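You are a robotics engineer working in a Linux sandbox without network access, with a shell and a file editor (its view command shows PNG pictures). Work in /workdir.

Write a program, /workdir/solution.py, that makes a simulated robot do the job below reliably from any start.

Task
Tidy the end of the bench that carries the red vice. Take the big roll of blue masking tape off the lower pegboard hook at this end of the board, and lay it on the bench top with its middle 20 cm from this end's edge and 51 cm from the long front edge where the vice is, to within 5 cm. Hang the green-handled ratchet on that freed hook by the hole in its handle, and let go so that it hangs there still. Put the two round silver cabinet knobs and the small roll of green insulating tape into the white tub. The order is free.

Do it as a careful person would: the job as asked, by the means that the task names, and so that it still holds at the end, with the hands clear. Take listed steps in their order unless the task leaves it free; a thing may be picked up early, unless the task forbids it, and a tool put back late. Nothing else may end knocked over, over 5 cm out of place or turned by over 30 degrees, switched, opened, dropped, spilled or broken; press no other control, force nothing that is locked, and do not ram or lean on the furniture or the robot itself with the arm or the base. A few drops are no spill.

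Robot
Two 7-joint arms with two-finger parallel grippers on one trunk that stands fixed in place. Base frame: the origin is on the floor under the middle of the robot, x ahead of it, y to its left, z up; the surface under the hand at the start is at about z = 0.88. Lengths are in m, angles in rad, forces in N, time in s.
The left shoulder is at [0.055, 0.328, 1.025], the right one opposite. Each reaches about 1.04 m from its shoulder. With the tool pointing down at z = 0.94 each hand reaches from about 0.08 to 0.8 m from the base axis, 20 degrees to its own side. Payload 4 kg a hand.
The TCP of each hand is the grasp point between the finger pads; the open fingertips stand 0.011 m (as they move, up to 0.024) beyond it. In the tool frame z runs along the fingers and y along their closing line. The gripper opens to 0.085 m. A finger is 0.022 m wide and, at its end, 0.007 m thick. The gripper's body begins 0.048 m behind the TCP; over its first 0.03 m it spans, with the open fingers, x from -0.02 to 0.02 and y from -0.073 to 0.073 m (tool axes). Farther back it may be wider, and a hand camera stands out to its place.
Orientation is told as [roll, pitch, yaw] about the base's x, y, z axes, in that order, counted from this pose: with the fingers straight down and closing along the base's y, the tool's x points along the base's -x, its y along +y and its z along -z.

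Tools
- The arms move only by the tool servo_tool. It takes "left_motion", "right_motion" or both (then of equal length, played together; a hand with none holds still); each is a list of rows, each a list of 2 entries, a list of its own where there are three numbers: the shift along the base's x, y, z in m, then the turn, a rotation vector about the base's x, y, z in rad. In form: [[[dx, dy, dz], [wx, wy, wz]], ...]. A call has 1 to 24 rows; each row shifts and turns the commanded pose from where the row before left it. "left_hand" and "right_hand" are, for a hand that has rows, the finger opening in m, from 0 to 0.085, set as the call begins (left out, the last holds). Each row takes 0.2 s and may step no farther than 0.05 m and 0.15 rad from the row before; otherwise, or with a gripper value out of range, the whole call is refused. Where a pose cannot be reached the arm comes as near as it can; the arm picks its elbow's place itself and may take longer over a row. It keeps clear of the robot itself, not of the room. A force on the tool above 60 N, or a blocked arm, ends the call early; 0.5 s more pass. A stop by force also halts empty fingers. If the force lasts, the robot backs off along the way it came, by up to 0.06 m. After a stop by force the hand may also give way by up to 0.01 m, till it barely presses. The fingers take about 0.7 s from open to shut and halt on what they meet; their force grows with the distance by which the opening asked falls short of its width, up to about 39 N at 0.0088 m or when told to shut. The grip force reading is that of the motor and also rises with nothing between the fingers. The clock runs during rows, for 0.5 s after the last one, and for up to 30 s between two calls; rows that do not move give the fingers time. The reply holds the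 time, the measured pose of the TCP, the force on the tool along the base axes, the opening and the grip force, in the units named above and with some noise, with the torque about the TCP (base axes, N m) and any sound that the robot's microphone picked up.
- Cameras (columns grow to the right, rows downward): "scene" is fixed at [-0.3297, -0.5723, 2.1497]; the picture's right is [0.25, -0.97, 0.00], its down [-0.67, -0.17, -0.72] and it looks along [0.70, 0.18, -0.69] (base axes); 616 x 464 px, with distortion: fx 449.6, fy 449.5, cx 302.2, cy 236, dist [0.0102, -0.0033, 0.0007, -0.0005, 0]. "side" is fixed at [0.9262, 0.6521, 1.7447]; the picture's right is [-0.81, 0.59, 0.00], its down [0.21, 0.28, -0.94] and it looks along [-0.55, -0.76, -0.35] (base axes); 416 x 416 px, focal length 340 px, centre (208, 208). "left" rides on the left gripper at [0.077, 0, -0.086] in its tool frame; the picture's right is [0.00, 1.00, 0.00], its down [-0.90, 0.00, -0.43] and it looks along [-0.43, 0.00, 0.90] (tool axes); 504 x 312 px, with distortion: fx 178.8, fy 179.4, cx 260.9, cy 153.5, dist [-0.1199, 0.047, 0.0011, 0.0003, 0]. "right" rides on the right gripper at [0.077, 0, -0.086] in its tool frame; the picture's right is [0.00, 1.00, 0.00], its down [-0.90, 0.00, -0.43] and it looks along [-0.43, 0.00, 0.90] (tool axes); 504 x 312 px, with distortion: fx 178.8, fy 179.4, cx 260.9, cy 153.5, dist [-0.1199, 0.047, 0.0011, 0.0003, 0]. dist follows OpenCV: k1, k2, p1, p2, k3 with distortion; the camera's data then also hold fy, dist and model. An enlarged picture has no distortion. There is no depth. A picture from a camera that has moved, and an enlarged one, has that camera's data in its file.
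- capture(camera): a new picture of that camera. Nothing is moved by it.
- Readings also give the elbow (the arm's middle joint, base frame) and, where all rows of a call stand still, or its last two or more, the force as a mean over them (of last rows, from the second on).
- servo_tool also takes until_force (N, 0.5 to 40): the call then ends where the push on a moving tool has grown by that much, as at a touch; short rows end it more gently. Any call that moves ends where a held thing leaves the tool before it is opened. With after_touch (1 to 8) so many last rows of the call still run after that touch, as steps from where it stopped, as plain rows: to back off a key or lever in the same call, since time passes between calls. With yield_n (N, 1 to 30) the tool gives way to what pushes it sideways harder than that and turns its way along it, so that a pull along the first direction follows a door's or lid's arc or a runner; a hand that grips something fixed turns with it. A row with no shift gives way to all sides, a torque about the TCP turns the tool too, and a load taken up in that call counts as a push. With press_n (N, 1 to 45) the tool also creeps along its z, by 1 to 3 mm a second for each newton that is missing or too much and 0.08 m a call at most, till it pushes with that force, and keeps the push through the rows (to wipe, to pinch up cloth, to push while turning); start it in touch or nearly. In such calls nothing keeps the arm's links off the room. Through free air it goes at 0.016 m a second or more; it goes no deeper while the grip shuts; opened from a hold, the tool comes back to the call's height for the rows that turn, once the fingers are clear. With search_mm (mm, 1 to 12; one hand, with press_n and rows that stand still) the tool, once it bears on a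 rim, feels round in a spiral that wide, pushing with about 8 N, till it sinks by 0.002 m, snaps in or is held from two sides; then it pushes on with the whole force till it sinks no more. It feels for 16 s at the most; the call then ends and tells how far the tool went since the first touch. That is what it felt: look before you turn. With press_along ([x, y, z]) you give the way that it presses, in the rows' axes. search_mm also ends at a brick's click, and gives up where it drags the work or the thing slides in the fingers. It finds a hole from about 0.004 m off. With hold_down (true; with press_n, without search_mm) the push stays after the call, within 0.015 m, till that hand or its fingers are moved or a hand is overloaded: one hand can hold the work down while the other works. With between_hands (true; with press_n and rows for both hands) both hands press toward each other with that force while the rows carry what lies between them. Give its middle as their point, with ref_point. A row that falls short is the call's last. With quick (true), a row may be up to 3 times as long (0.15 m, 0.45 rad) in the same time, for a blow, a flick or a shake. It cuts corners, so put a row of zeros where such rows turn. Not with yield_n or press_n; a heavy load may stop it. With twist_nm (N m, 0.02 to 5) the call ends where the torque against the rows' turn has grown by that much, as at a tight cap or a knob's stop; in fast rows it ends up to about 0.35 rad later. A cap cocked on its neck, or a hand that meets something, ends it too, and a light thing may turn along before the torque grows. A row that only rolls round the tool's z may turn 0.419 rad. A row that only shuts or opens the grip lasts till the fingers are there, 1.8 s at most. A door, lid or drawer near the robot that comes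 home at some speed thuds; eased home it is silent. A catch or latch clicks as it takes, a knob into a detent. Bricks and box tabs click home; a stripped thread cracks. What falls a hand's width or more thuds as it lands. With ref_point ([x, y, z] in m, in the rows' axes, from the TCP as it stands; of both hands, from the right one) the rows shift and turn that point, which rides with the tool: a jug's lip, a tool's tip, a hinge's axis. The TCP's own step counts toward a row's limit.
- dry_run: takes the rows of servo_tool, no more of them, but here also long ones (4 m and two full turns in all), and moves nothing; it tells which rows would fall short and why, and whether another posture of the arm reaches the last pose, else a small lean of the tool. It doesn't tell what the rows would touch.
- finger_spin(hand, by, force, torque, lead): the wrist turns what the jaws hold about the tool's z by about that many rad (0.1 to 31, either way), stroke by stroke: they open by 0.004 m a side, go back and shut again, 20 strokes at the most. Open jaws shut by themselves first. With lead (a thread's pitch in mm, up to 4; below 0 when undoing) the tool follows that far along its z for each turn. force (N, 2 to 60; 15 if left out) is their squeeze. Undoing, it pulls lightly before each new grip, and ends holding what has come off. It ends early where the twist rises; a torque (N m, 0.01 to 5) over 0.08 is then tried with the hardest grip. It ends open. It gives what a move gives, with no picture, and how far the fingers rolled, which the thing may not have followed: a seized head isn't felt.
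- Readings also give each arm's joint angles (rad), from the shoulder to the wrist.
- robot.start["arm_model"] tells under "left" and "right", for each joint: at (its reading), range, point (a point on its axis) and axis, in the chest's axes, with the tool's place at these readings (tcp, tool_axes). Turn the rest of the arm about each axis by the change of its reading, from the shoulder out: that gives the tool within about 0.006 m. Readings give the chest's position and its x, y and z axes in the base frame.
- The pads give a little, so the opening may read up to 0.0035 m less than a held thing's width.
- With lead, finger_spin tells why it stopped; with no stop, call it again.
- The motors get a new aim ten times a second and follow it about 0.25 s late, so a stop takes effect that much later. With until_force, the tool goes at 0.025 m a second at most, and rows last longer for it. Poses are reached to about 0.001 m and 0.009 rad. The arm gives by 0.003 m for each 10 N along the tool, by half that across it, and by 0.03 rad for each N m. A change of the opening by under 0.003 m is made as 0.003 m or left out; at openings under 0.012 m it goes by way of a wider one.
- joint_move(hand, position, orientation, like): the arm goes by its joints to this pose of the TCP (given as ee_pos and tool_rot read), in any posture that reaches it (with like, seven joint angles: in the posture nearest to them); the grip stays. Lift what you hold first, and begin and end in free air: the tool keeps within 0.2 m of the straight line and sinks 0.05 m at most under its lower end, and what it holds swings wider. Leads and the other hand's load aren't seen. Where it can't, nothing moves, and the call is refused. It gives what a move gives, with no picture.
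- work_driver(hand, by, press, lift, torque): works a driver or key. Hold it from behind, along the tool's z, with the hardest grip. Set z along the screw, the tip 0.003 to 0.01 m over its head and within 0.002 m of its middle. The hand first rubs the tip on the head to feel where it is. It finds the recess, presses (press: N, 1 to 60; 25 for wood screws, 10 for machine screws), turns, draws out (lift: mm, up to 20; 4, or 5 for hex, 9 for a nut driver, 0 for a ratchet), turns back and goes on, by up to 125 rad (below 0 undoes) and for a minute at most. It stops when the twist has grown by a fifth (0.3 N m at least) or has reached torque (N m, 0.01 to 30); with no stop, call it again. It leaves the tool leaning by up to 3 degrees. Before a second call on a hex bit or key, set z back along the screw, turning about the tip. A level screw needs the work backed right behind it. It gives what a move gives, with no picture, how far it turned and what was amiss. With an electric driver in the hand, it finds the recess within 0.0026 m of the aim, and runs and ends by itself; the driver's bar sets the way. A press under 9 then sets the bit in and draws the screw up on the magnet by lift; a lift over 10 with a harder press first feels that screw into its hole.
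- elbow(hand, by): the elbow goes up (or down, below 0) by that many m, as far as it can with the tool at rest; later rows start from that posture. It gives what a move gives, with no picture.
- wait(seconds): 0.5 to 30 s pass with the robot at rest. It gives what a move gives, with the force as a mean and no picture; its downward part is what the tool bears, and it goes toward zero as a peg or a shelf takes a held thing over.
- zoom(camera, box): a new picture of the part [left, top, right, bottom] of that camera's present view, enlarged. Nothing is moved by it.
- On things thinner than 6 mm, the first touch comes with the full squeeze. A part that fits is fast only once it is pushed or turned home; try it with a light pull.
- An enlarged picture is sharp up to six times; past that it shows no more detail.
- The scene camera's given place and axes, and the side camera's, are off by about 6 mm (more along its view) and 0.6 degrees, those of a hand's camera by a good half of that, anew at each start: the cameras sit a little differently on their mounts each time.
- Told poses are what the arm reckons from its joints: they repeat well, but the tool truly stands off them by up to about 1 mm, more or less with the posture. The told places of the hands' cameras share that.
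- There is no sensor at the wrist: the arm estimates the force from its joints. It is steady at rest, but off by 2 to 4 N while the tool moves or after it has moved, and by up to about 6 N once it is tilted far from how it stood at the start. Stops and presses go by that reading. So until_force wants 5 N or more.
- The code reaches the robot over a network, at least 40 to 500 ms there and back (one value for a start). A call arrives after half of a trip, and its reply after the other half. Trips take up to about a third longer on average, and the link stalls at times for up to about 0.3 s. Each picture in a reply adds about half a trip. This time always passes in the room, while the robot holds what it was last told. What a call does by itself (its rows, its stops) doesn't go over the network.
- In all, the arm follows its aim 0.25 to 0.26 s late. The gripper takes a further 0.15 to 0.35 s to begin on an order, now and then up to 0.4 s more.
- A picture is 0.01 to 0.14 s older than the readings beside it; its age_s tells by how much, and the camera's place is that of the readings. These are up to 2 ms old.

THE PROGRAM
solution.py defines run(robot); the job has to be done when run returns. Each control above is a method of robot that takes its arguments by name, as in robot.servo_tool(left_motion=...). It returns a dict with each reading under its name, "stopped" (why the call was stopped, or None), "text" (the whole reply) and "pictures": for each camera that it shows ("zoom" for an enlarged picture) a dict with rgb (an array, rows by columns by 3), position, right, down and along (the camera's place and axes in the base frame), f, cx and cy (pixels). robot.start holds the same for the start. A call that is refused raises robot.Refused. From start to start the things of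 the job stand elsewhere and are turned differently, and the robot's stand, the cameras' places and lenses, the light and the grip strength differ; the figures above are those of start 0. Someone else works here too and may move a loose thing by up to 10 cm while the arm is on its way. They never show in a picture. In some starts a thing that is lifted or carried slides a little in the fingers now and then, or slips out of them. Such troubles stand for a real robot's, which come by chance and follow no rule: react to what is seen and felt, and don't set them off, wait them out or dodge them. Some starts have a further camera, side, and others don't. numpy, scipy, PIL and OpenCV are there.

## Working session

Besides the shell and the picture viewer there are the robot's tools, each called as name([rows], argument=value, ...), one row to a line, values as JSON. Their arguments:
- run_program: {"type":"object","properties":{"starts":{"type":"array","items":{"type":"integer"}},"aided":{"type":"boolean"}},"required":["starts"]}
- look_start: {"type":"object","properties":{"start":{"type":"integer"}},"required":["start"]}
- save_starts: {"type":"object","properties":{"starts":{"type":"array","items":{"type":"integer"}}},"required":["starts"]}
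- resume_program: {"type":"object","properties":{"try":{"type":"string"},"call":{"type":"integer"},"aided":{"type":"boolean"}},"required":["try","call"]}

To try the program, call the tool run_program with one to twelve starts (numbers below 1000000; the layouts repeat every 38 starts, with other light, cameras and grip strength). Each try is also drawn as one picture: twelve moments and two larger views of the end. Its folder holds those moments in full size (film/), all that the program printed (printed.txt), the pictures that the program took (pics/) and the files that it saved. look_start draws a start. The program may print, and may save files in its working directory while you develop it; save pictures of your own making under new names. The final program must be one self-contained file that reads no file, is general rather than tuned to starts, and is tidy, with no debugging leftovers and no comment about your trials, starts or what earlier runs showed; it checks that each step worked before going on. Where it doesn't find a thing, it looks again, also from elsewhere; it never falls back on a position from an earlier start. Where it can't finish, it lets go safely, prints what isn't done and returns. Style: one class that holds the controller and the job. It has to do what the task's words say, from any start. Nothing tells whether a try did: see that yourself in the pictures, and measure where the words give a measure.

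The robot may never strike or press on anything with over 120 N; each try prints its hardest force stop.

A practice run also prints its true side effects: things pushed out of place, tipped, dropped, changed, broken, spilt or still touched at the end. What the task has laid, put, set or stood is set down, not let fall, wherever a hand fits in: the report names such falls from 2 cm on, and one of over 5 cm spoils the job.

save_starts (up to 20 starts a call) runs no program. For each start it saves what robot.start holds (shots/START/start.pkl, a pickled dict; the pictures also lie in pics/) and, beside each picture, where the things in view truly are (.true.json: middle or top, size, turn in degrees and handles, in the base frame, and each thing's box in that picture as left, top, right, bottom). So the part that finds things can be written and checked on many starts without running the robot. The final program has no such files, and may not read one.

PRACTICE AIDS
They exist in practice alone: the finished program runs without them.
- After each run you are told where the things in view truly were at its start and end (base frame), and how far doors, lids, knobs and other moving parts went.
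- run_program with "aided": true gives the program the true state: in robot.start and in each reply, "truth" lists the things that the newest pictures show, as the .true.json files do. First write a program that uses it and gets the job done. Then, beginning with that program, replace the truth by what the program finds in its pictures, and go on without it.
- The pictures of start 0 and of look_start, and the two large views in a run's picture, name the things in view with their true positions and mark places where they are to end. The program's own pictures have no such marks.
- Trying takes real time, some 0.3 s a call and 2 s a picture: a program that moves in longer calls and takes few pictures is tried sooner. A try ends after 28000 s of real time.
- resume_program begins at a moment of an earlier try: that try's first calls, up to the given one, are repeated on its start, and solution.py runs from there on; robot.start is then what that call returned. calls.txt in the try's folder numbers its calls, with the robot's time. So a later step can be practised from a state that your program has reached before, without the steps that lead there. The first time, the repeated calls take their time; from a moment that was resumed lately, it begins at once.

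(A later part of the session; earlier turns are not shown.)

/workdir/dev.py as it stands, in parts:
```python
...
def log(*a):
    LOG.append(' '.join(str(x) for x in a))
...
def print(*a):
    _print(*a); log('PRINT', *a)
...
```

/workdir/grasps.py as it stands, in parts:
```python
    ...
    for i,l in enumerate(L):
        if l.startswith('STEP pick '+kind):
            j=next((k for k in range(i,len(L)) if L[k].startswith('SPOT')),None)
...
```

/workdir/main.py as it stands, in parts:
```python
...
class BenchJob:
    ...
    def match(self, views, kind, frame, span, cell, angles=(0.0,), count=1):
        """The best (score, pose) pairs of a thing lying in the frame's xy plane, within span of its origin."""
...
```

```bash
cd /workdir; sed -n 830,1230p main.py
```

```text
    def destinations(self, kind):
        """(pose, cost) of the places where a thing of this kind may be set down."""
        if kind == 'ratchet':
            options = [(place, 0.3 * abs(place[0, 0]) + abs(place[0, 3] - 0.5))
                       for place in self.bench_places(np.pi / 2 + np.array((-0.3, 0, 0.3)))]
            obstacles = self.obstacles(*self.places(kind)) + [(pose(self.corner + ROLL_GOAL), *SOLIDS['roll'])]
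            plans = self.rank(options, HANGING_HOLD, OPENINGS[kind][0], kind, obstacles, 60)
            if not plans:
                raise RuntimeError('there is no room to lay the ratchet ready')
            return [(place, cost) for cost, place, _ in plans]
        if kind == 'roll':
            spots = [(pose(self.corner + ROLL_GOAL + (x, y, 0)), 25 * np.hypot(x, y))
                     for x, y in itertools.product((-0.024, -0.012, 0, 0.012, 0.024), repeat=2)]
        else:
            spots = self.tub_places(kind)
        return [(place, cost) for spot, cost in spots for place in self.turned(spot)]

    def plan_put(self, kind, hold, options, source=None, inside=False):
        return self.rank(options, hold, OPENINGS[kind][3], kind, self.obstacles(source, inside))

    def plan_pick(self, kind, place, hold):
        """The ways to take a thing. Where it lies on another thing, only the hand needs room."""
        options = [(stance, 0) for stance in ([place] if kind in SYMMETRY else self.turned(place))]
        obstacles = self.obstacles(place)
        free = gaps(place[None], skin(SOLIDS[kind], 0.004), obstacles).min() > -0.003
        return self.rank(options, hold, OPENINGS[kind][0], kind if free else None, obstacles)

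    # ---------------------------------------------------------------- handling

    def spot(self, kind, place):
        """Looks at a thing from where the hand is; gives its pose, or None if it is not there."""
        view = self.look(place[:3, 3] + 0.015 * UP, 3 if RADIUS[kind] < 0.05 else 2)
        there, beside = self.match([view], kind, place, 0.001, 0.001)[0], self.refine([view], kind, place, 0.03)
        score, seen = beside if beside[0] > there[0] + 0.15 else there
        return seen if score > CLOSE_MATCH[kind] else None

    def confirm(self, kind, place):
        """The exact pose of a thing that should still lie at this place."""
        seen = self.spot(kind, place)
        if seen is None or norm((seen - place)[:3, 3]) > 0.006 or norm(turn_between(place, seen)) > 0.06:
            raise RuntimeError(f'the {kind} is not where it was seen before')
        return seen

    def grasp(self, kind, hold, gate, target):
        """Moves in through the gate with open fingers and shuts them on the thing."""
        opening, least, most, _ = OPENINGS[kind]
        outside = self.aim
        if self.move(gate, target, touch=8) and norm((self.aim - target)[:3, 3]) > 0.003:
            trouble = f'the fingers touched something on their way to the {kind}'
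        elif not least < self.set_fingers(0) < most:
            trouble = f'the fingers did not shut on the {kind}'
        else:
            self.held = (sort_of(kind), hold)
            return
        self.failed.append(target)
        self.set_fingers(opening)
        self.back_out(gate, outside)
        raise RuntimeError(trouble)

    def back_out(self, gate, outside):
        """Goes back outside, through the gate if the hand has passed it."""
        passed = norm((self.aim - outside)[:3, 3]) > norm((gate - outside)[:3, 3])
        self.move(*[gate] * int(passed), outside, step=0.02)

    def pick(self, kind, place, hold, stance, way_out):
        self.travel(pose(way_out[1]) @ stance @ hold, OPENINGS[kind][0])
        target = self.confirm(kind, stance) @ hold
        gate, outside = (pose(shift) @ target for shift in way_out)
        self.grasp(kind, hold, gate, target)
        self.things = [thing for thing in self.things if thing[1] is not place]
        self.back_out(gate, outside)

    def fetch(self, kind):
        """Takes a thing from the bench with the hold that leaves most room there and where it is to go.

        Tells whether that hold suits both places; if none does, it is the one that suits the first."""
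        self.set_aside()
        place, holds, options = self.the(kind), self.holds(kind), self.destinations(kind)
        found_as = next(other for other, at in self.things if at is place)
        picks = [self.plan_pick(found_as, place, hold) for hold in holds]
        puts = [self.plan_put(kind, hold, options, place, kind in FOOTPRINTS) for hold in holds]
        here, there = (np.array([plans[0][0] if plans else np.inf for plans in both]) for both in (picks, puts))
        if np.isinf(here.min() + there.min()):
            raise RuntimeError(f'there is no room to move the {kind}')
        direct = (here + there).min() < here.min() + there.min() + 0.8
        best = np.argmin(here + there if direct else here)
        self.pick(found_as, place, holds[best], *picks[best][0][1:])
        return direct

    def put(self, place, way_out, inside=False):
        """Sets the held thing down, on the bench or inside the tub, and notes where it then lies."""
        kind, hold = self.held
        target, floor = place @ hold, BENCH + TUB_FLOOR * inside
        gate, outside = (pose(shift) @ target for shift in way_out)
        self.travel(outside)
        if inside:
            self.confirm('tub', self.the('tub'))
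        self.move(gate, target, pose(-0.004 * UP * (place[2, 3] < floor + 0.001)) @ target, touch=6)
        if (self.tool() @ inv(hold))[2, 3] - floor > 0.017:
            self.failed.append(target)
            self.back_out(gate, outside)
            raise RuntimeError(f'something is in the way of the {kind}')
        self.held = None
        self.set_fingers(max(OPENINGS[kind][3], self.reading['right_opening'] + 0.005))
        self.back_out(gate, outside)
        if inside:
            before = self.stowed(kind)
            self.search_tub()
            if self.stowed(kind) > before:
                return
        elif (seen := self.spot(kind, place)) is not None:
            self.things.append((kind, seen))
            return
        raise RuntimeError(f'the {kind} is not seen where it was set down')

    def set_aside(self):
        """Lays what the hand holds, if anything, on a free part of the bench."""
        if self.held:
            places = np.array(self.bench_places(np.arange(8) * np.pi / 4))
            keep_off = self.obstacles() + [(pose(self.corner + ROLL_GOAL), *SOLIDS['roll'])]
            room = gaps(places, skin(SOLIDS[self.held[0]], 0.02), keep_off).min(1)
            plans = self.plan_put(*self.held, zip(places, ramp(room, 0.08, 0) + abs(places[:, 0, 3] - 0.42)))
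            if not plans:
                raise RuntimeError(f'there is no room to set the {self.held[0]} down')
            self.put(*plans[0][1:])

    def deliver(self, kind):
        """Takes a thing to where it belongs, into the tub or on the bench, or else to where it can be taken anew."""
        if self.holding(kind) or self.fetch(kind):
            plans = self.plan_put(*self.held, self.destinations(kind), inside=kind in FOOTPRINTS)
            if plans:
                self.put(*plans[0][1:], kind in FOOTPRINTS)
        self.set_aside()

    # ---------------------------------------------------------------- the job

    def draw_tub(self):
        """Draws the tub a few centimetres out from under the furniture, with shut fingers inside its wall."""
        self.set_aside()
        tub, side = self.the('tub'), self.open_side()
        options, obstacles = [(place, 0) for place in self.turned(side)], self.obstacles(inside=True)
        plans = [(cost, place @ hold, way_out) for hold in self.holds('knob')
                 for cost, place, way_out in self.rank(options, hold, 0, None, obstacles)]
        if not plans:
            raise RuntimeError('there is no room to draw the tub out')
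        _, target, way_out = min(plans, key=lambda plan: plan[0])
        gate, outside = (pose(shift) @ target for shift in way_out)
        self.travel(outside, 0)
        self.confirm('tub', tub)
        self.tub_drawn = True
        self.move(gate, target, pose(0.045 * side[:3, 0]) @ target, step=0.02, touch=8)
        drawn = pose(max(0, (self.aim - target)[:3, 3] @ side[:3, 0] - 0.01) * side[:3, 0])
        self.back_out(drawn @ gate, drawn @ outside)
        tub[:] = drawn @ tub
        self.search_tub()

    def find_roll(self):
        """The pose of the roll on its hook."""
        middle, views = self.corner + ROLL_AREA, []
        for offset in ((-0.06, 0.2, 0.01), (-0.02, 0.2, -0.06), (-0.1, 0.2, -0.06)):
            self.travel(tool_pose(middle + offset, TO_BOARD + 0.2, 1.67), OPENINGS['roll'][0])
            views.append(self.look(middle, 3))
        fits = [self.match(views, 'roll', pose(middle + (0, depth, 0), (-np.pi / 2, 0, 0)), 0.025, 0.001)[0]
                for depth in np.arange(-0.04, -0.01, 0.002)]
        score, place = max(fits, key=lambda fit: fit[0])
        if score < MATCH['roll']:
            raise RuntimeError('the roll is not found on its hook')
        return place

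    def unhook_roll(self):
        """Takes the roll by its near wall, and lifts it along the hook and over its upturned tips."""
        place = self.find_roll()
        grip = tool_pose(place[:3, 3] + (-0.047, 0.0295, -0.0055), TO_BOARD, np.radians(110))
        outside = pose((0, 0.06, 0)) @ grip
        self.travel(outside)
        self.grasp('roll', inv(place) @ grip, pose((0, 0.03, 0)) @ grip, grip)
        self.roll_down = True
        lifts = (0, 0.004, 0.0075), (-0.002, 0.032, 0.0125), (-0.004, 0.042, 0.0365), (-0.004, 0.117, 0.0385)
        if self.move(*(pose(lift) @ grip for lift in lifts), touch=20):
            self.move(grip, touch=20)
            self.held = None
            self.set_fingers(OPENINGS['roll'][0])
            self.move(outside)
            raise RuntimeError('the roll caught on its hook')

    def roll_laid(self):
        return any(norm(place[:3, 3] - self.corner - ROLL_GOAL) < 0.04 for place in self.places('roll'))

    def lay_roll(self):
        if not self.holding('roll') and not self.places('roll'):
            self.set_aside()
            self.unwind()
            self.unhook_roll()
        self.deliver('roll')

    def hanging_pick(self):
        """The plan to take the ratchet for hanging, if it lies right for that and clear of the roll's place."""
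        place = self.the('ratchet')
        goal = apply(inv(place), [self.corner + ROLL_GOAL + 0.01 * UP])
        clear = self.roll_laid() or min(distance(goal, solid)[0] for solid in SOLIDS['ratchet']) > 0.085
        plans = self.plan_pick('ratchet', place, HANGING_HOLD) if clear and place[1, 0] > 0.85 else []
        return plans[0][1:] if plans and plans[0][0] < 0.9 else None

    def ratchet_ready(self):
        if self.places('ratchet') and not self.holding('roll'):
            return self.hanging_pick() is not None
        return not self.holding('ratchet')

    def over_tip(self, tip, height, slope, swing, offset=(0, 0)):
        """The tool's pose that has the middle of the ratchet's hole this high over the prong's tip.

        The hole's axis rises by slope, and crosses the prong's halfway along the part that is in the hole.
        The ratchet is swung about the prong toward the robot."""
        below = np.clip((height + 0.008) / 2, 0, 0.008)
        crossing = tip @ pose((0, height - below, 0), (0, swing, 0)) @ pose(turn=(slope - PRONG_SLOPE, 0, 0))
        crossing = crossing[:, [2, 0, 1, 3]] * (-1, -1, 1, 1)
        return crossing @ pose((*offset, below)) @ inv(HOLE) @ self.held[1]

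    def stance(self, tip):
        """The slope and swing at which the arm reaches over the prong with the hole best in line with it."""
        stances = sorted(itertools.product(np.radians((62, 60, 58, 56)), np.radians(range(0, 45, 5))),
                         key=lambda stance: stance[1] - 6 * stance[0])
        return next((s for s in stances if reachable(self.over_tip(tip, 0.022, *s), -0.004)), stances[-1])

    def find_prong(self):
        """The frame of the near prong's tip, seen over the held ratchet from three places."""
        area, views = pose(self.corner + PRONG_AREA, (PRONG_SLOPE, 0, 0)), []
        stand = self.over_tip(area, 0.01, np.radians(60), self.stance(area)[1]) @ pose((-0.05, 0, -0.055))
        while not reachable(pose((0.05, 0, 0)) @ stand):
            stand = pose((-0.01, 0, 0)) @ stand
        for shift in ((0.05, 0, 0), (-0.05, 0, 0), (0, 0, 0.01)):
            self.travel(pose(shift) @ stand)
            views.append(self.look(area[:3, 3] - 0.008 * UP, 6))
        strength, prongs = self.trace(views, area, PRONG_STROKES, (0.007, 0.007, 0.012))
        if strength < 1.3:
            raise RuntimeError("the hook's prongs are not found")
        return prongs @ pose((-PRONG_GAP / 2, 0, 0))

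    def find_hole(self):
        """Notes how the ratchet sits in the fingers; gives how far its hole is from where it was."""
        hole = self.tool() @ inv(self.held[1]) @ HOLE
        view = self.look(hole[:3, 3] + 0.005 * hole[:3, 2], 6)
        strength, seen = self.trace([view], hole @ pose(turn=np.pi / 2 * UP), HANDLE_STROKES, (0.006, 0.016, 0.012))
        if strength < 1.5:
            raise RuntimeError("the ratchet's handle is not where it should be in the hand")
        pinch = (self.tool() @ pose((0, 0, 0.016)))[:3, 3]
        swivel = np.cross(unit(hole[:3, 3] - pinch), unit(seen[:3, 3] - pinch))
        seen[:3, :3] = pose(turn=swivel)[:3, :3] @ hole[:3, :3]
        self.held = ('ratchet', HOLE @ inv(seen) @ self.tool())
        return seen[:3, 3] - hole[:3, 3]

    def settle(self, target):
        """Moves to the target and takes out what the arm lacks at the ratchet's hole."""
        self.move(target, step=0.01)
        hole = inv(self.held[1]) @ HOLE
        self.move(pose((target @ hole - self.tool() @ hole)[:3, 3]) @ self.aim)
        return self.aim @ inv(target)

    def thread(self):
        """Lowers the ratchet's hole over the near prong's tip and down to its bend."""
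        tip = self.tip = self.find_prong()
        for offset in AIMS:
            self.find_hole()
            stance = self.stance(tip)
            self.move(backed(self.over_tip(tip, 0.022, *stance), 0.04))
            self.move(self.over_tip(tip, 0.02, *stance, offset), step=0.02)
            self.find_hole()
            lack = self.settle(self.over_tip(tip, 0.013, *stance, offset))
            entered, through = (lack @ self.over_tip(tip, height, *stance, offset) for height in (0.002, -0.009))
            self.move(entered, step=0.003)
            if self.find_hole() @ tip[:3, 1] < 0.003:
                self.move(through, step=0.003)
                if self.seat(*stance):
                    return
            self.move(self.over_tip(tip, 0.022, *stance), step=0.01)
        raise RuntimeError('the hole does not go over the prong')

    def centre_hole(self):
        """Feels for both ends of the hole and goes to their middle; tells whether the prong is between them."""
        start, along, walls = self.aim, (self.tool() @ inv(self.held[1]))[:3, 0], []
        for reach in (0.012, -0.014):
            if not self.move(pose(reach * along) @ start, step=0.0015, touch=6):
                self.move(start)
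                return False
            walls.append((self.aim - start)[:3, 3] @ along)
        self.move(pose(np.mean(walls) * along) @ start)
        return True

    def hole_on_tip(self):
        """Looks at the hole; gives its place in the frame of the prong's tip."""
        self.find_hole()
        return (inv(self.tip) @ self.aim @ inv(self.held[1]) @ HOLE)[:3, 3]

    def seat(self, slope, swing):
        """Lets the ratchet down till its hole sits in the prong's bend; tells whether it got there.

        The way aims a little deep: the ratchet swivels in the fingers, which keeps a light push on the hole."""
        for _ in range(3):
            if not self.centre_hole():
                break
            tip = self.tip @ pose(self.hole_on_tip() * (1, 0, 1))
            stages = (-0.013, slope, swing), (-0.016, np.radians(53), swing / 2), (-BEND - 0.002, HANGING_SLOPE, 0)
            self.move(*(self.over_tip(tip, *stage) for stage in stages), step=0.003, touch=8)
            height = self.hole_on_tip()[1]
            if height < 0.0035 - BEND:
                return True
            self.move(self.over_tip(tip, height, slope, swing), step=0.005)
        return False

    def check_hanging(self):
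        """Waits until two looks from one place show the ratchet at rest on the prong."""
        hole = self.tip @ pose((0, -BEND, 0), (HANGING_SLOPE - PRONG_SLOPE - np.pi / 2, 0, 0))
        place = hole @ pose(turn=np.pi / 2 * UP) @ inv(HOLE)
        for offset in ((-0.05, 0.25, -0.04), (-0.13, 0.24, -0.04)):
            self.travel(tool_pose(self.tip[:3, 3] + offset, TO_BOARD - 2.5 * offset[0], np.pi / 2))
            last = None
            for _ in range(4):
                self.robot.wait(seconds=2)
                view = self.look(place[:3, 3], 2)
                score, seen = self.match([view], 'ratchet', place, 0.06, 0.002, np.arange(-0.3, 0.8, 0.04))[0]
                if score < CLOSE_MATCH['ratchet'] or norm((seen @ HOLE - hole)[:3, 3]) > 0.02:
                    break
                if last is not None and norm((seen - last)[:3, 3]) < 0.003:
                    self.hung = seen
                    return
                last = seen
        raise RuntimeError('the ratchet is not seen hanging still')

    def hang_ratchet(self):
        self.set_aside()
        if not self.places('roll'):
            raise RuntimeError('the hook is not free')
        if self.places('ratchet') or self.tip is None:
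            plan = self.hanging_pick()
            if not plan:
                raise RuntimeError('the ratchet does not lie right to be taken for hanging')
            self.unwind()
            self.pick('ratchet', self.the('ratchet'), HANGING_HOLD, *plan)
            try:
                self.thread()
            except RuntimeError as trouble:
                if self.held:
                    self.move(*(pose((0, y, 0.028)) @ self.aim for y in (0.012, 0.08)), touch=20)
                if self.held or self.tip is None:
                    raise
                print(f'Trouble: {trouble}.')
            self.held = None
            self.set_fingers(0.036)
            self.move(self.aim @ pose((0.012, 0, -0.06)), self.aim @ pose((0.03, 0, -0.1)), step=0.015)
        self.check_hanging()

    def attempt(self, step):
        """Runs a step; tells what it gives, or True if it went wrong."""
        try:
            return step()
        except (RuntimeError, self.robot.Refused) as trouble:
            print(f'Trouble: {trouble}.')
            return True

    def work(self):
        """Works on the first open goal until a fresh survey shows none, surveying anew after any trouble."""
        goals = {
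            'drawing the tub clear of the grinder': (lambda: self.open_side() is None, self.draw_tub),
            'putting the green tape into the tub': (lambda: self.stowed('tape'), lambda: self.deliver('tape')),
            'putting both knobs into the tub': (lambda: self.stowed('knob') == 2, lambda: self.deliver('knob')),
            'laying the ratchet ready': (self.ratchet_ready, lambda: self.deliver('ratchet')),
            'laying the blue roll at its place': (self.roll_laid, self.lay_roll),
            'hanging the ratchet on the hook': (lambda: self.hung is not None, self.hang_ratchet)}
        tries = Counter()

        def open_goals():
            return [name for name, (done, _) in goals.items() if not done()]

        def one_round():
            self.unwind()
            self.survey()
            acted = False
            while names := [name for name in open_goals() if tries[name] < TRIES]:
                name = min(names, key=lambda name: tries[name] // 3)
                tries[name] += 1
                acted = True
                goals[name][1]()
            return acted

        for _ in range(ROUNDS):
            if not self.attempt(one_round):
                break
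        for step in (self.set_aside, self.unwind):
            for _ in range(TRIES):
                if not self.attempt(step):
                    break
        print('Not done: ' + '; '.join(open_goals()) + '.' if open_goals() else 'The job is done.')


def run(robot):
    BenchJob(robot).work()
```

```bash
cd /workdir; cat dev.py; cat sm.py; cat mk.py
```

```text
# ======================= dev only =======================
import pickle, time, traceback
LOG = []; STATE = None; EXPERIMENT = None
def log(*a):
    LOG.append(' '.join(str(x) for x in a))
def f3(p): return '(' + ' '.join('%.4f' % x for x in p) + ')'
def show(T):
    return f3(T[:3, 3]) + ' yaw %.1f' % np.degrees(np.arctan2(T[1, 0], T[0, 0]))
def showt(T):
    return f3(T[:3, 3]) + ' hlb ' + str(np.degrees(tool_angles(T)).round().tolist())
class Dev(BenchJob):
    def __init__(self, robot):
        if 'right' not in robot.start.get('pictures', {}):
            robot.start['pictures'] = robot.capture(camera='right')['pictures']
        super().__init__(robot); self.views = []; self.states = []
    def follow(self, poses, opening=None, touch=None):
        try: return super().follow(poses, opening, touch)
        finally:
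            r = self.reading
            log('  mv t=%.1f' % r['clock'], showt(self.tool()), 'err', ((self.tool() - poses[-1])[:3, 3] * 1000).round(1), 'w', r['right_opening'], 'F', r['right_contact_force'], 'q', np.round(r['right_joint angles'], 1).tolist(), 'el %.2f' % r['right_elbow'][2], (r['stopped'] or '')[:90], r['text'][:300] if norm((self.tool() - poses[-1])[:3, 3]) > 0.012 and not r['stopped'] else '')
    def look(self, target, zoom):
        v = super().look(target, zoom); v['tool'] = self.tool(); v['target'] = np.array(target); self.views.append(v); return v
    def spot(self, kind, place):
        ref = self.refine; out = []
        self.refine = lambda *a: (out.append(ref(*a)), out[-1])[1]
        try: return super().spot(kind, place)
        finally:
            del self.refine; log('SPOT', kind, 'view', len(self.views) - 1, 'score %.2f' % out[0][0], show(out[0][1]), 'shift', ((out[0][1] - place)[:2, 3] * 1000).round(1))
            self.views[-1]['spot'] = (kind, place)
    def survey(self, *a):
        super().survey(*a); log('SURVEY corner', f3(self.corner), *[k + show(p) for k, p in self.things], 'tub:', [k for k, _ in self.in_tub])
    def find_things(self, views, kinds):
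        ref = self.refine; out = []
        self.refine = lambda v, k, *a: (out.append((k, ref(v, k, *a))), out[-1][1])[1]
        try: return super().find_things(views, kinds)
        finally:
            del self.refine; log('SCORES', *[k + str([round(float(r[0]), 2) for kk, r in sorted(out, key=lambda o: -o[1][0]) if kk == k][:3]) for k in kinds])
    def search_tub(self):
        ref = self.match; out = []
        self.match = lambda v, k, *a, **kw: (out.append((k, ref(v, k, *a, **kw))), out[-1][1])[1]
        try: return super().search_tub()
        finally:
            del self.match; log('TUB view', len(self.views) - 1, show(self.the('tub')), *[k + str([round(float(x[0]), 2) for x in r]) for k, r in out[-3:]], [(k, (p[:2, 3] * 1000).round().tolist()) for k, p in self.in_tub])
    def find_roll(self):
        p = super().find_roll(); log('ROLL', f3(p[:3, 3] - self.corner)); return p
    def trace(self, views, frame, strokes, span):
        sc, F = BenchJob.trace(views, frame, strokes, span); log('TRACE', 'prong' if len(views) > 1 else 'cap', 'view', len(self.views) - 1, '%.2f' % sc, f3(F[:3, 3]), 'shift', ((F - frame)[:3, 3] * 1000).round(1)); return sc, F
    def centre_hole(self):
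        a = self.aim; r = super().centre_hole(); log('CAUGHT', r, ((self.aim - a)[:3, 3] @ (a @ inv(self.held[1]))[:3, 0] * 1000).round(1)); return r
    def hole_on_tip(self):
        r = super().hole_on_tip(); log('HOLE', (r * 1000).round(1)); return r
    def check_hanging(self):
        ref = self.match
        def f(*a):
            r = ref(*a); log('HANG view', len(self.views) - 1, 'score %.2f' % r[0][0], 'hole', (((r[0][1] @ HOLE)[:3, 3] - self.tip[:3, 3]) * 1000).round(1), 'swing %.0f' % np.degrees(np.arcsin(-r[0][1][0, 0]))); return r
        self.match = f
        try: return super().check_hanging()
        finally: del self.match
    def snap(self, name):
        st = {k: v for k, v in self.__dict__.items() if k not in ('robot', 'views', 'states', 'lens', 'reading') and not callable(v)}
        self.states.append((name, self.reading['clock'], pickle.loads(pickle.dumps(st)))); log('STEP', name, 't', self.reading['clock'])
for _n in ('draw_tub', 'deliver', 'unhook_roll', 'hang_ratchet', 'put', 'pick', 'thread'):
    def _w(n=_n):
        def f(self, *a):
            self.snap(n + ' ' + ' '.join(x for x in a if isinstance(x, str))); n == 'put' and a[2:] == (True,) and log('AIM', ((inv(self.the('tub')) @ a[0])[:3, 3] * 1000).round()); return getattr(BenchJob, n)(self, *a)
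        return f
    setattr(Dev, _n, _w())
_print = print
def print(*a):
    _print(*a); log('PRINT', *a)
def finish(job):
    job.snap('end')
    open('log.txt', 'w').write('\n'.join(LOG) + '\n')
    pickle.dump({'views': job.views, 'states': job.states, 'mount': job.mount, 'cast': job.cast, 'corner': job.corner}, open('dev.pkl', 'wb'))
def run(robot):
    job = Dev(robot)
    if STATE: job.__dict__.update(pickle.loads(bytes.fromhex(STATE)))
    try: (EXPERIMENT or Dev.work)(job)
    except Exception: print(traceback.format_exc()[-900:])
    finish(job)
# sm.py run  -> per start: troubles with the step and last moves, last HANG and SURVEY
import sys,glob,re
for d in sorted(glob.glob(f'runs/{sys.argv[1]}_start*'),key=lambda d:int(d.split('start')[1])):
    if len(sys.argv)>2 and d.split('start')[1] not in sys.argv[2:]: continue
    L=open(d+'/log.txt').read().split('\n'); print('==',d.split('_')[1])
    step=mv=''
    for l in L:
        if l.startswith('STEP'): step=l
        if l.startswith('  mv'): mv=l
        if 'Trouble' in l or 'Not done' in l or 'Traceback' in l: print('  ',l[6:],'|',step[5:],'|',re.sub(r' err .* w ',' w ',mv.split(' F ')[0])[5:])
    h=[l for l in L if l.startswith('HANG')]; s=[l for l in L if l.startswith('SURVEY')]
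    print('  ',h[-1][5:] if h else 'NO HANG','| caught',[l[7] for l in L if l.startswith('CAUGHT')],'|',re.sub(r' 0.8800| yaw \S+','',s[-1][7:]))
# mk.py [run_dir state_index|-] [experiment.py]  -> solution.py
import sys,pickle
src=open('main.py').read()+open('dev.py').read()
a=sys.argv[1:]
if a and a[0].startswith('runs'):
    d=pickle.load(open(a[0]+'/dev.pkl','rb'))
    if len(a)<2: print([(i,s[0],s[1]) for i,s in enumerate(d['states'])]); sys.exit()
    name,t,st=d['states'][int(a[1])]
    calls=[l.split() for l in open(a[0]+'/calls.txt') if l[0].isdigit()]
    print('state',name,t,'-> call',[c[0] for c in calls if float(c[1])<=t+0.25][-1])
    src+='\nSTATE=%r\n'%pickle.dumps(st).hex(); a=a[2:]
for f in a: src+='\n'+open(f).read()
open('solution.py','w').write(src)
```

```bash
cd /workdir; ls runs/063_start220; cat runs/063_start220/printed.txt; cat > slides.py <<'E'
# slides.py: for every carry, the openings along it
import glob,re,sys
from collections import Counter
tot=Counter()
for d in sorted(glob.glob('runs/0[5-9]*_start*')):
    if int(d[5:8])<int(sys.argv[1]): continue
    try: L=open(d+'/log.txt').read().split('\n')
    except: continue
    kind=None; seq=[]; state=0
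    def flush():
        global seq
        if seq and kind:
            ws=[s[0] for s in seq]
            tot[kind]+=1
            if max(ws)-min(ws)>0.0005 and (len(sys.argv)<3 or sys.argv[2] in kind): print(d[5:],kind,' '.join('%.1f@z%.0f/l%s'%(w*1000,(z-0.88)*1000,l) for w,z,l in seq))
        seq=[]
    prev=None
    for l in L:
        if l.startswith('STEP pick') or l.startswith('STEP unhook'):
            flush(); kind=l[5:].split(' t ')[0].replace('pick ',''); state=1; prev=None
        m=re.match(r'  mv t=(\S+) \(\S+ \S+ (\S+)\) hlb \[\S+ (\S+), .* w (\S+) F',l)
        if m and state:
            w=float(m[4]); z=float(m[2])
            if state==1 and prev is not None and w<prev-0.004 and (z<0.96 or 'unhook' in kind): state=2
            if state==2:
                if seq and w>seq[-1][0]+0.003: flush(); state=0
                else:
                    seq.append((w,z,m[3]))
                    if w<0.004: flush(); state=0
            prev=w
    flush()
print(tot)
E
python3 slides.py 50
```

```text
calls.txt
dev.pkl
film
film.png
log.txt
pics
printed.txt
solution.py
Trouble: the fingers did not shut on the tape.
Trouble: the knob slipped from the fingers.
The job is done.
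050_start4 unhook_roll  18.5@z709/l110.0 18.5@z747/l110.0 18.5@z124/l20.0 17.8@z32/l20.0
051_start17 knob 31.5@z25/l0.0 31.5@z125/l1.0 30.9@z141/l0.0 30.9@z41/l0.0
051_start17 knob 30.9@z28/l12.0 0.0@z90/l12.0
051_start20 knob 31.2@z28/l-23.0 0.0@z109/l-23.0
051_start20 knob 31.6@z27/l-23.0 31.6@z120/l-23.0 0.0@z180/l-23.0
051_start20 ratchet 15.6@z29/l0.0 15.6@z129/l0.0 0.0@z129/l0.0
051_start20 unhook_roll  18.5@z708/l110.0 17.9@z745/l110.0 17.9@z125/l20.0 17.9@z30/l20.0
051_start20 ratchet 15.2@z26/l55.0 15.2@z84/l55.0 14.8@z681/l85.0 14.8@z680/l85.0 14.8@z690/l85.0 14.8@z738/l86.0 14.8@z733/l86.0 14.8@z726/l86.0 14.8@z726/l86.0 14.8@z716/l86.0 14.8@z707/l86.0 0.0@z705/l87.0
051_start20 knob 31.2@z27/l-23.0 0.0@z119/l-23.0
051_start20 knob 31.2@z27/l-23.0 31.2@z119/l-23.0 30.4@z134/l-23.0 30.4@z42/l-23.0
051_start24 tape 15.6@z35/l-34.0 15.6@z118/l-34.0 15.6@z120/l-35.0 14.3@z71/l-34.0 14.3@z120/l-34.0 12.7@z280/l-0.0 12.7@z294/l8.0 12.7@z294/l8.0 12.7@z294/l8.0 12.7@z294/l8.0 12.7@z285/l17.0 12.7@z284/l18.0 12.7@z296/l8.0 12.7@z295/l8.0 12.7@z294/l8.0 0.0@z260/l-2.0
051_start24 tape 15.1@z35/l-34.0 15.1@z118/l-34.0 14.0@z121/l-35.0 14.0@z84/l-35.0 14.0@z120/l-34.0 14.0@z280/l0.0 14.0@z294/l8.0 13.5@z294/l8.0 13.5@z294/l8.0 13.5@z295/l8.0 13.5@z286/l17.0 13.5@z284/l18.0 12.7@z295/l8.0 12.7@z295/l8.0 12.7@z294/l8.0 0.0@z192/l-16.0
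051_start8 knob 31.6@z25/l-0.0 31.6@z125/l-0.0 30.7@z139/l0.0 30.7@z39/l0.0
052_start24 knob 30.7@z27/l-23.0 0.0@z118/l-23.0
052_start24 unhook_roll  18.7@z707/l110.0 18.5@z743/l110.0 17.9@z123/l20.0 17.9@z31/l20.0
052_start24 ratchet 15.6@z27/l55.0 15.6@z84/l55.0 15.1@z679/l85.0 15.1@z680/l85.0 15.1@z690/l85.0 14.8@z741/l84.0 14.8@z736/l84.0 14.8@z729/l85.0 14.8@z729/l85.0 14.8@z718/l85.0 14.8@z708/l85.0 14.8@z708/l85.0 14.8@z708/l85.0 0.0@z691/l95.0
052_start32 tape 15.5@z35/l34.0 14.8@z118/l34.0 14.8@z133/l34.0 14.4@z49/l34.0
052_start32 knob 31.2@z27/l-11.0 31.2@z125/l-11.0 28.4@z139/l-11.0 28.4@z42/l-11.0
052_start5 knob 30.7@z27/l-23.0 30.7@z120/l-23.0 30.7@z142/l-23.0 30.0@z41/l-23.0
052_start5 knob 31.2@z25/l-0.0 31.2@z126/l-0.0 31.2@z140/l-0.0 30.4@z40/l-0.0
052_start5 ratchet 15.6@z30/l-17.0 0.0@z89/l-17.0
053_start12 knob 31.6@z26/l-11.0 31.6@z124/l-11.0 30.4@z127/l-11.0 30.4@z32/l-11.0
053_start12 knob 30.8@z26/l11.0 0.0@z97/l11.0
053_start14 knob 31.7@z24/l0.0 31.7@z126/l-0.0 31.7@z140/l0.0 31.2@z40/l0.0
053_start14 ratchet 16.0@z29/l0.0 16.0@z129/l0.0 16.0@z128/l-0.0 0.0@z106/l-0.0
053_start19 unhook_roll  18.8@z707/l110.0 18.3@z744/l110.0 18.3@z123/l20.0 18.3@z29/l20.0
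053_start21 knob 31.6@z25/l0.0 31.6@z126/l-0.0 31.1@z140/l-0.0 31.1@z40/l-0.0
053_start21 ratchet 16.0@z28/l0.0 0.0@z89/l-0.0
054_start27 unhook_roll  18.2@z706/l110.0 17.5@z744/l110.0 17.2@z124/l20.0 17.5@z33/l20.0
054_start29 knob 31.2@z27/l-12.0 0.0@z125/l-12.0
054_start29 knob 30.7@z28/l-0.0 30.7@z128/l-0.0 29.6@z136/l-0.0 29.6@z37/l-0.0
054_start29 ratchet 15.7@z31/l-0.0 0.0@z86/l-0.0
054_start29 unhook_roll  18.9@z707/l110.0 18.9@z744/l110.0 18.4@z123/l20.0 18.4@z30/l20.0
054_start29 ratchet 15.7@z25/l55.0 0.0@z75/l55.0
054_start29 ratchet 15.7@z26/l55.0 15.2@z126/l55.0 0.0@z299/l64.0
054_start34 ratchet 15.7@z26/l0.0 0.0@z95/l-0.0
054_start34 unhook_roll  18.9@z706/l110.0 18.9@z744/l110.0 18.9@z123/l20.0 18.2@z28/l20.0
055_start129 knob 30.3@z29/l-34.0 30.3@z111/l-34.0 0.0@z133/l-1.0
056_start117 knob 31.2@z26/l-34.0 0.0@z83/l-34.0
056_start117 knob 31.2@z26/l-12.0 31.2@z124/l-12.0 30.4@z129/l-12.0 30.4@z32/l-12.0
057_start200 tape 16.4@z29/l-0.0 16.4@z130/l-0.0 0.0@z105/l0.0
057_start202 unhook_roll  18.9@z707/l110.0 18.9@z743/l110.0 18.9@z123/l20.0 18.3@z28/l20.0
057_start204 unhook_roll  18.3@z708/l110.0 18.3@z746/l110.0 17.7@z124/l20.0 17.7@z30/l20.0
057_start207 ratchet 15.2@z27/l46.0 0.0@z71/l45.0
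057_start207 unhook_roll  18.8@z706/l110.0 18.8@z744/l110.0 18.2@z124/l20.0 18.2@z29/l20.0
057_start208 knob 30.8@z28/l23.0 0.0@z90/l23.0
057_start208 knob 31.2@z27/l23.0 31.2@z119/l23.0 30.0@z142/l23.0 30.0@z42/l23.0
057_start211 tape 16.5@z30/l0.0 15.9@z130/l0.0 15.9@z133/l0.0 15.9@z34/l0.0
063_start212 knob 31.7@z26/l0.0 0.0@z98/l0.0
063_start212 knob 31.2@z25/l-0.0 0.0@z105/l-0.0
063_start212 unhook_roll  18.5@z707/l110.0 18.5@z744/l110.0 17.9@z123/l20.0 17.9@z31/l20.0
063_start212 knob 31.7@z26/l-11.0 31.7@z123/l-11.0 0.0@z179/l-11.0
063_start212 fallen knob 32.0@z28/l12.0 0.0@z86/l12.0
063_start213 ratchet 15.6@z27/l-0.0 15.6@z128/l-0.0 15.6@z128/l-0.0 0.0@z46/l-0.0
063_start213 unhook_roll  18.5@z706/l110.0 17.9@z744/l110.0 17.9@z124/l20.0 0.0@z87/l20.0
063_start214 tape 14.4@z37/l-34.0 13.6@z119/l-34.0 13.1@z123/l-34.0 12.8@z43/l-34.0
063_start216 tape 16.6@z34/l34.0 15.8@z91/l34.0 15.8@z136/l34.0 15.8@z38/l35.0
063_start217 knob 31.7@z26/l-0.0 31.7@z126/l-0.0 31.7@z135/l-0.0 29.5@z35/l-0.0
063_start217 unhook_roll  18.7@z707/l110.0 18.4@z744/l110.0 17.6@z122/l20.0 17.6@z30/l20.0
063_start218 unhook_roll  19.2@z708/l110.0 19.2@z744/l110.0 18.5@z123/l20.0 18.5@z28/l20.0
063_start220 knob 30.9@z27/l11.0 28.8@z126/l11.0 28.8@z140/l11.0 0.0@z118/l11.0
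063_start220 unhook_roll  18.3@z706/l110.0 18.0@z745/l110.0 17.1@z123/l20.0 17.1@z34/l20.0
063_start221 knob 31.3@z25/l-0.0 31.3@z124/l-0.0 30.3@z138/l-0.0 30.3@z38/l-0.0
063_start221 unhook_roll  18.7@z707/l110.0 18.0@z745/l110.0 17.7@z123/l20.0 17.7@z30/l20.0
063_start222 knob 31.3@z27/l-11.0 31.3@z124/l-11.0 0.0@z140/l-11.0
063_start222 ratchet 15.7@z26/l55.0 0.0@z84/l55.0
063_start222 ratchet 15.7@z27/l55.0 0.0@z65/l55.0
063_start222 ratchet 15.7@z26/l55.0 15.7@z84/l55.0 15.7@z680/l85.0 15.7@z680/l85.0 15.7@z690/l85.0 15.7@z745/l83.0 15.7@z738/l83.0 15.7@z732/l82.0 15.1@z731/l82.0 15.1@z721/l82.0 15.1@z711/l82.0 15.1@z710/l82.0 15.1@z711/l82.0 15.1@z709/l83.0 15.1@z672/l100.0
Counter({'knob': 167, 'ratchet': 138, 'tape': 74, 'unhook_roll ': 64, 'fallen knob': 7})
```

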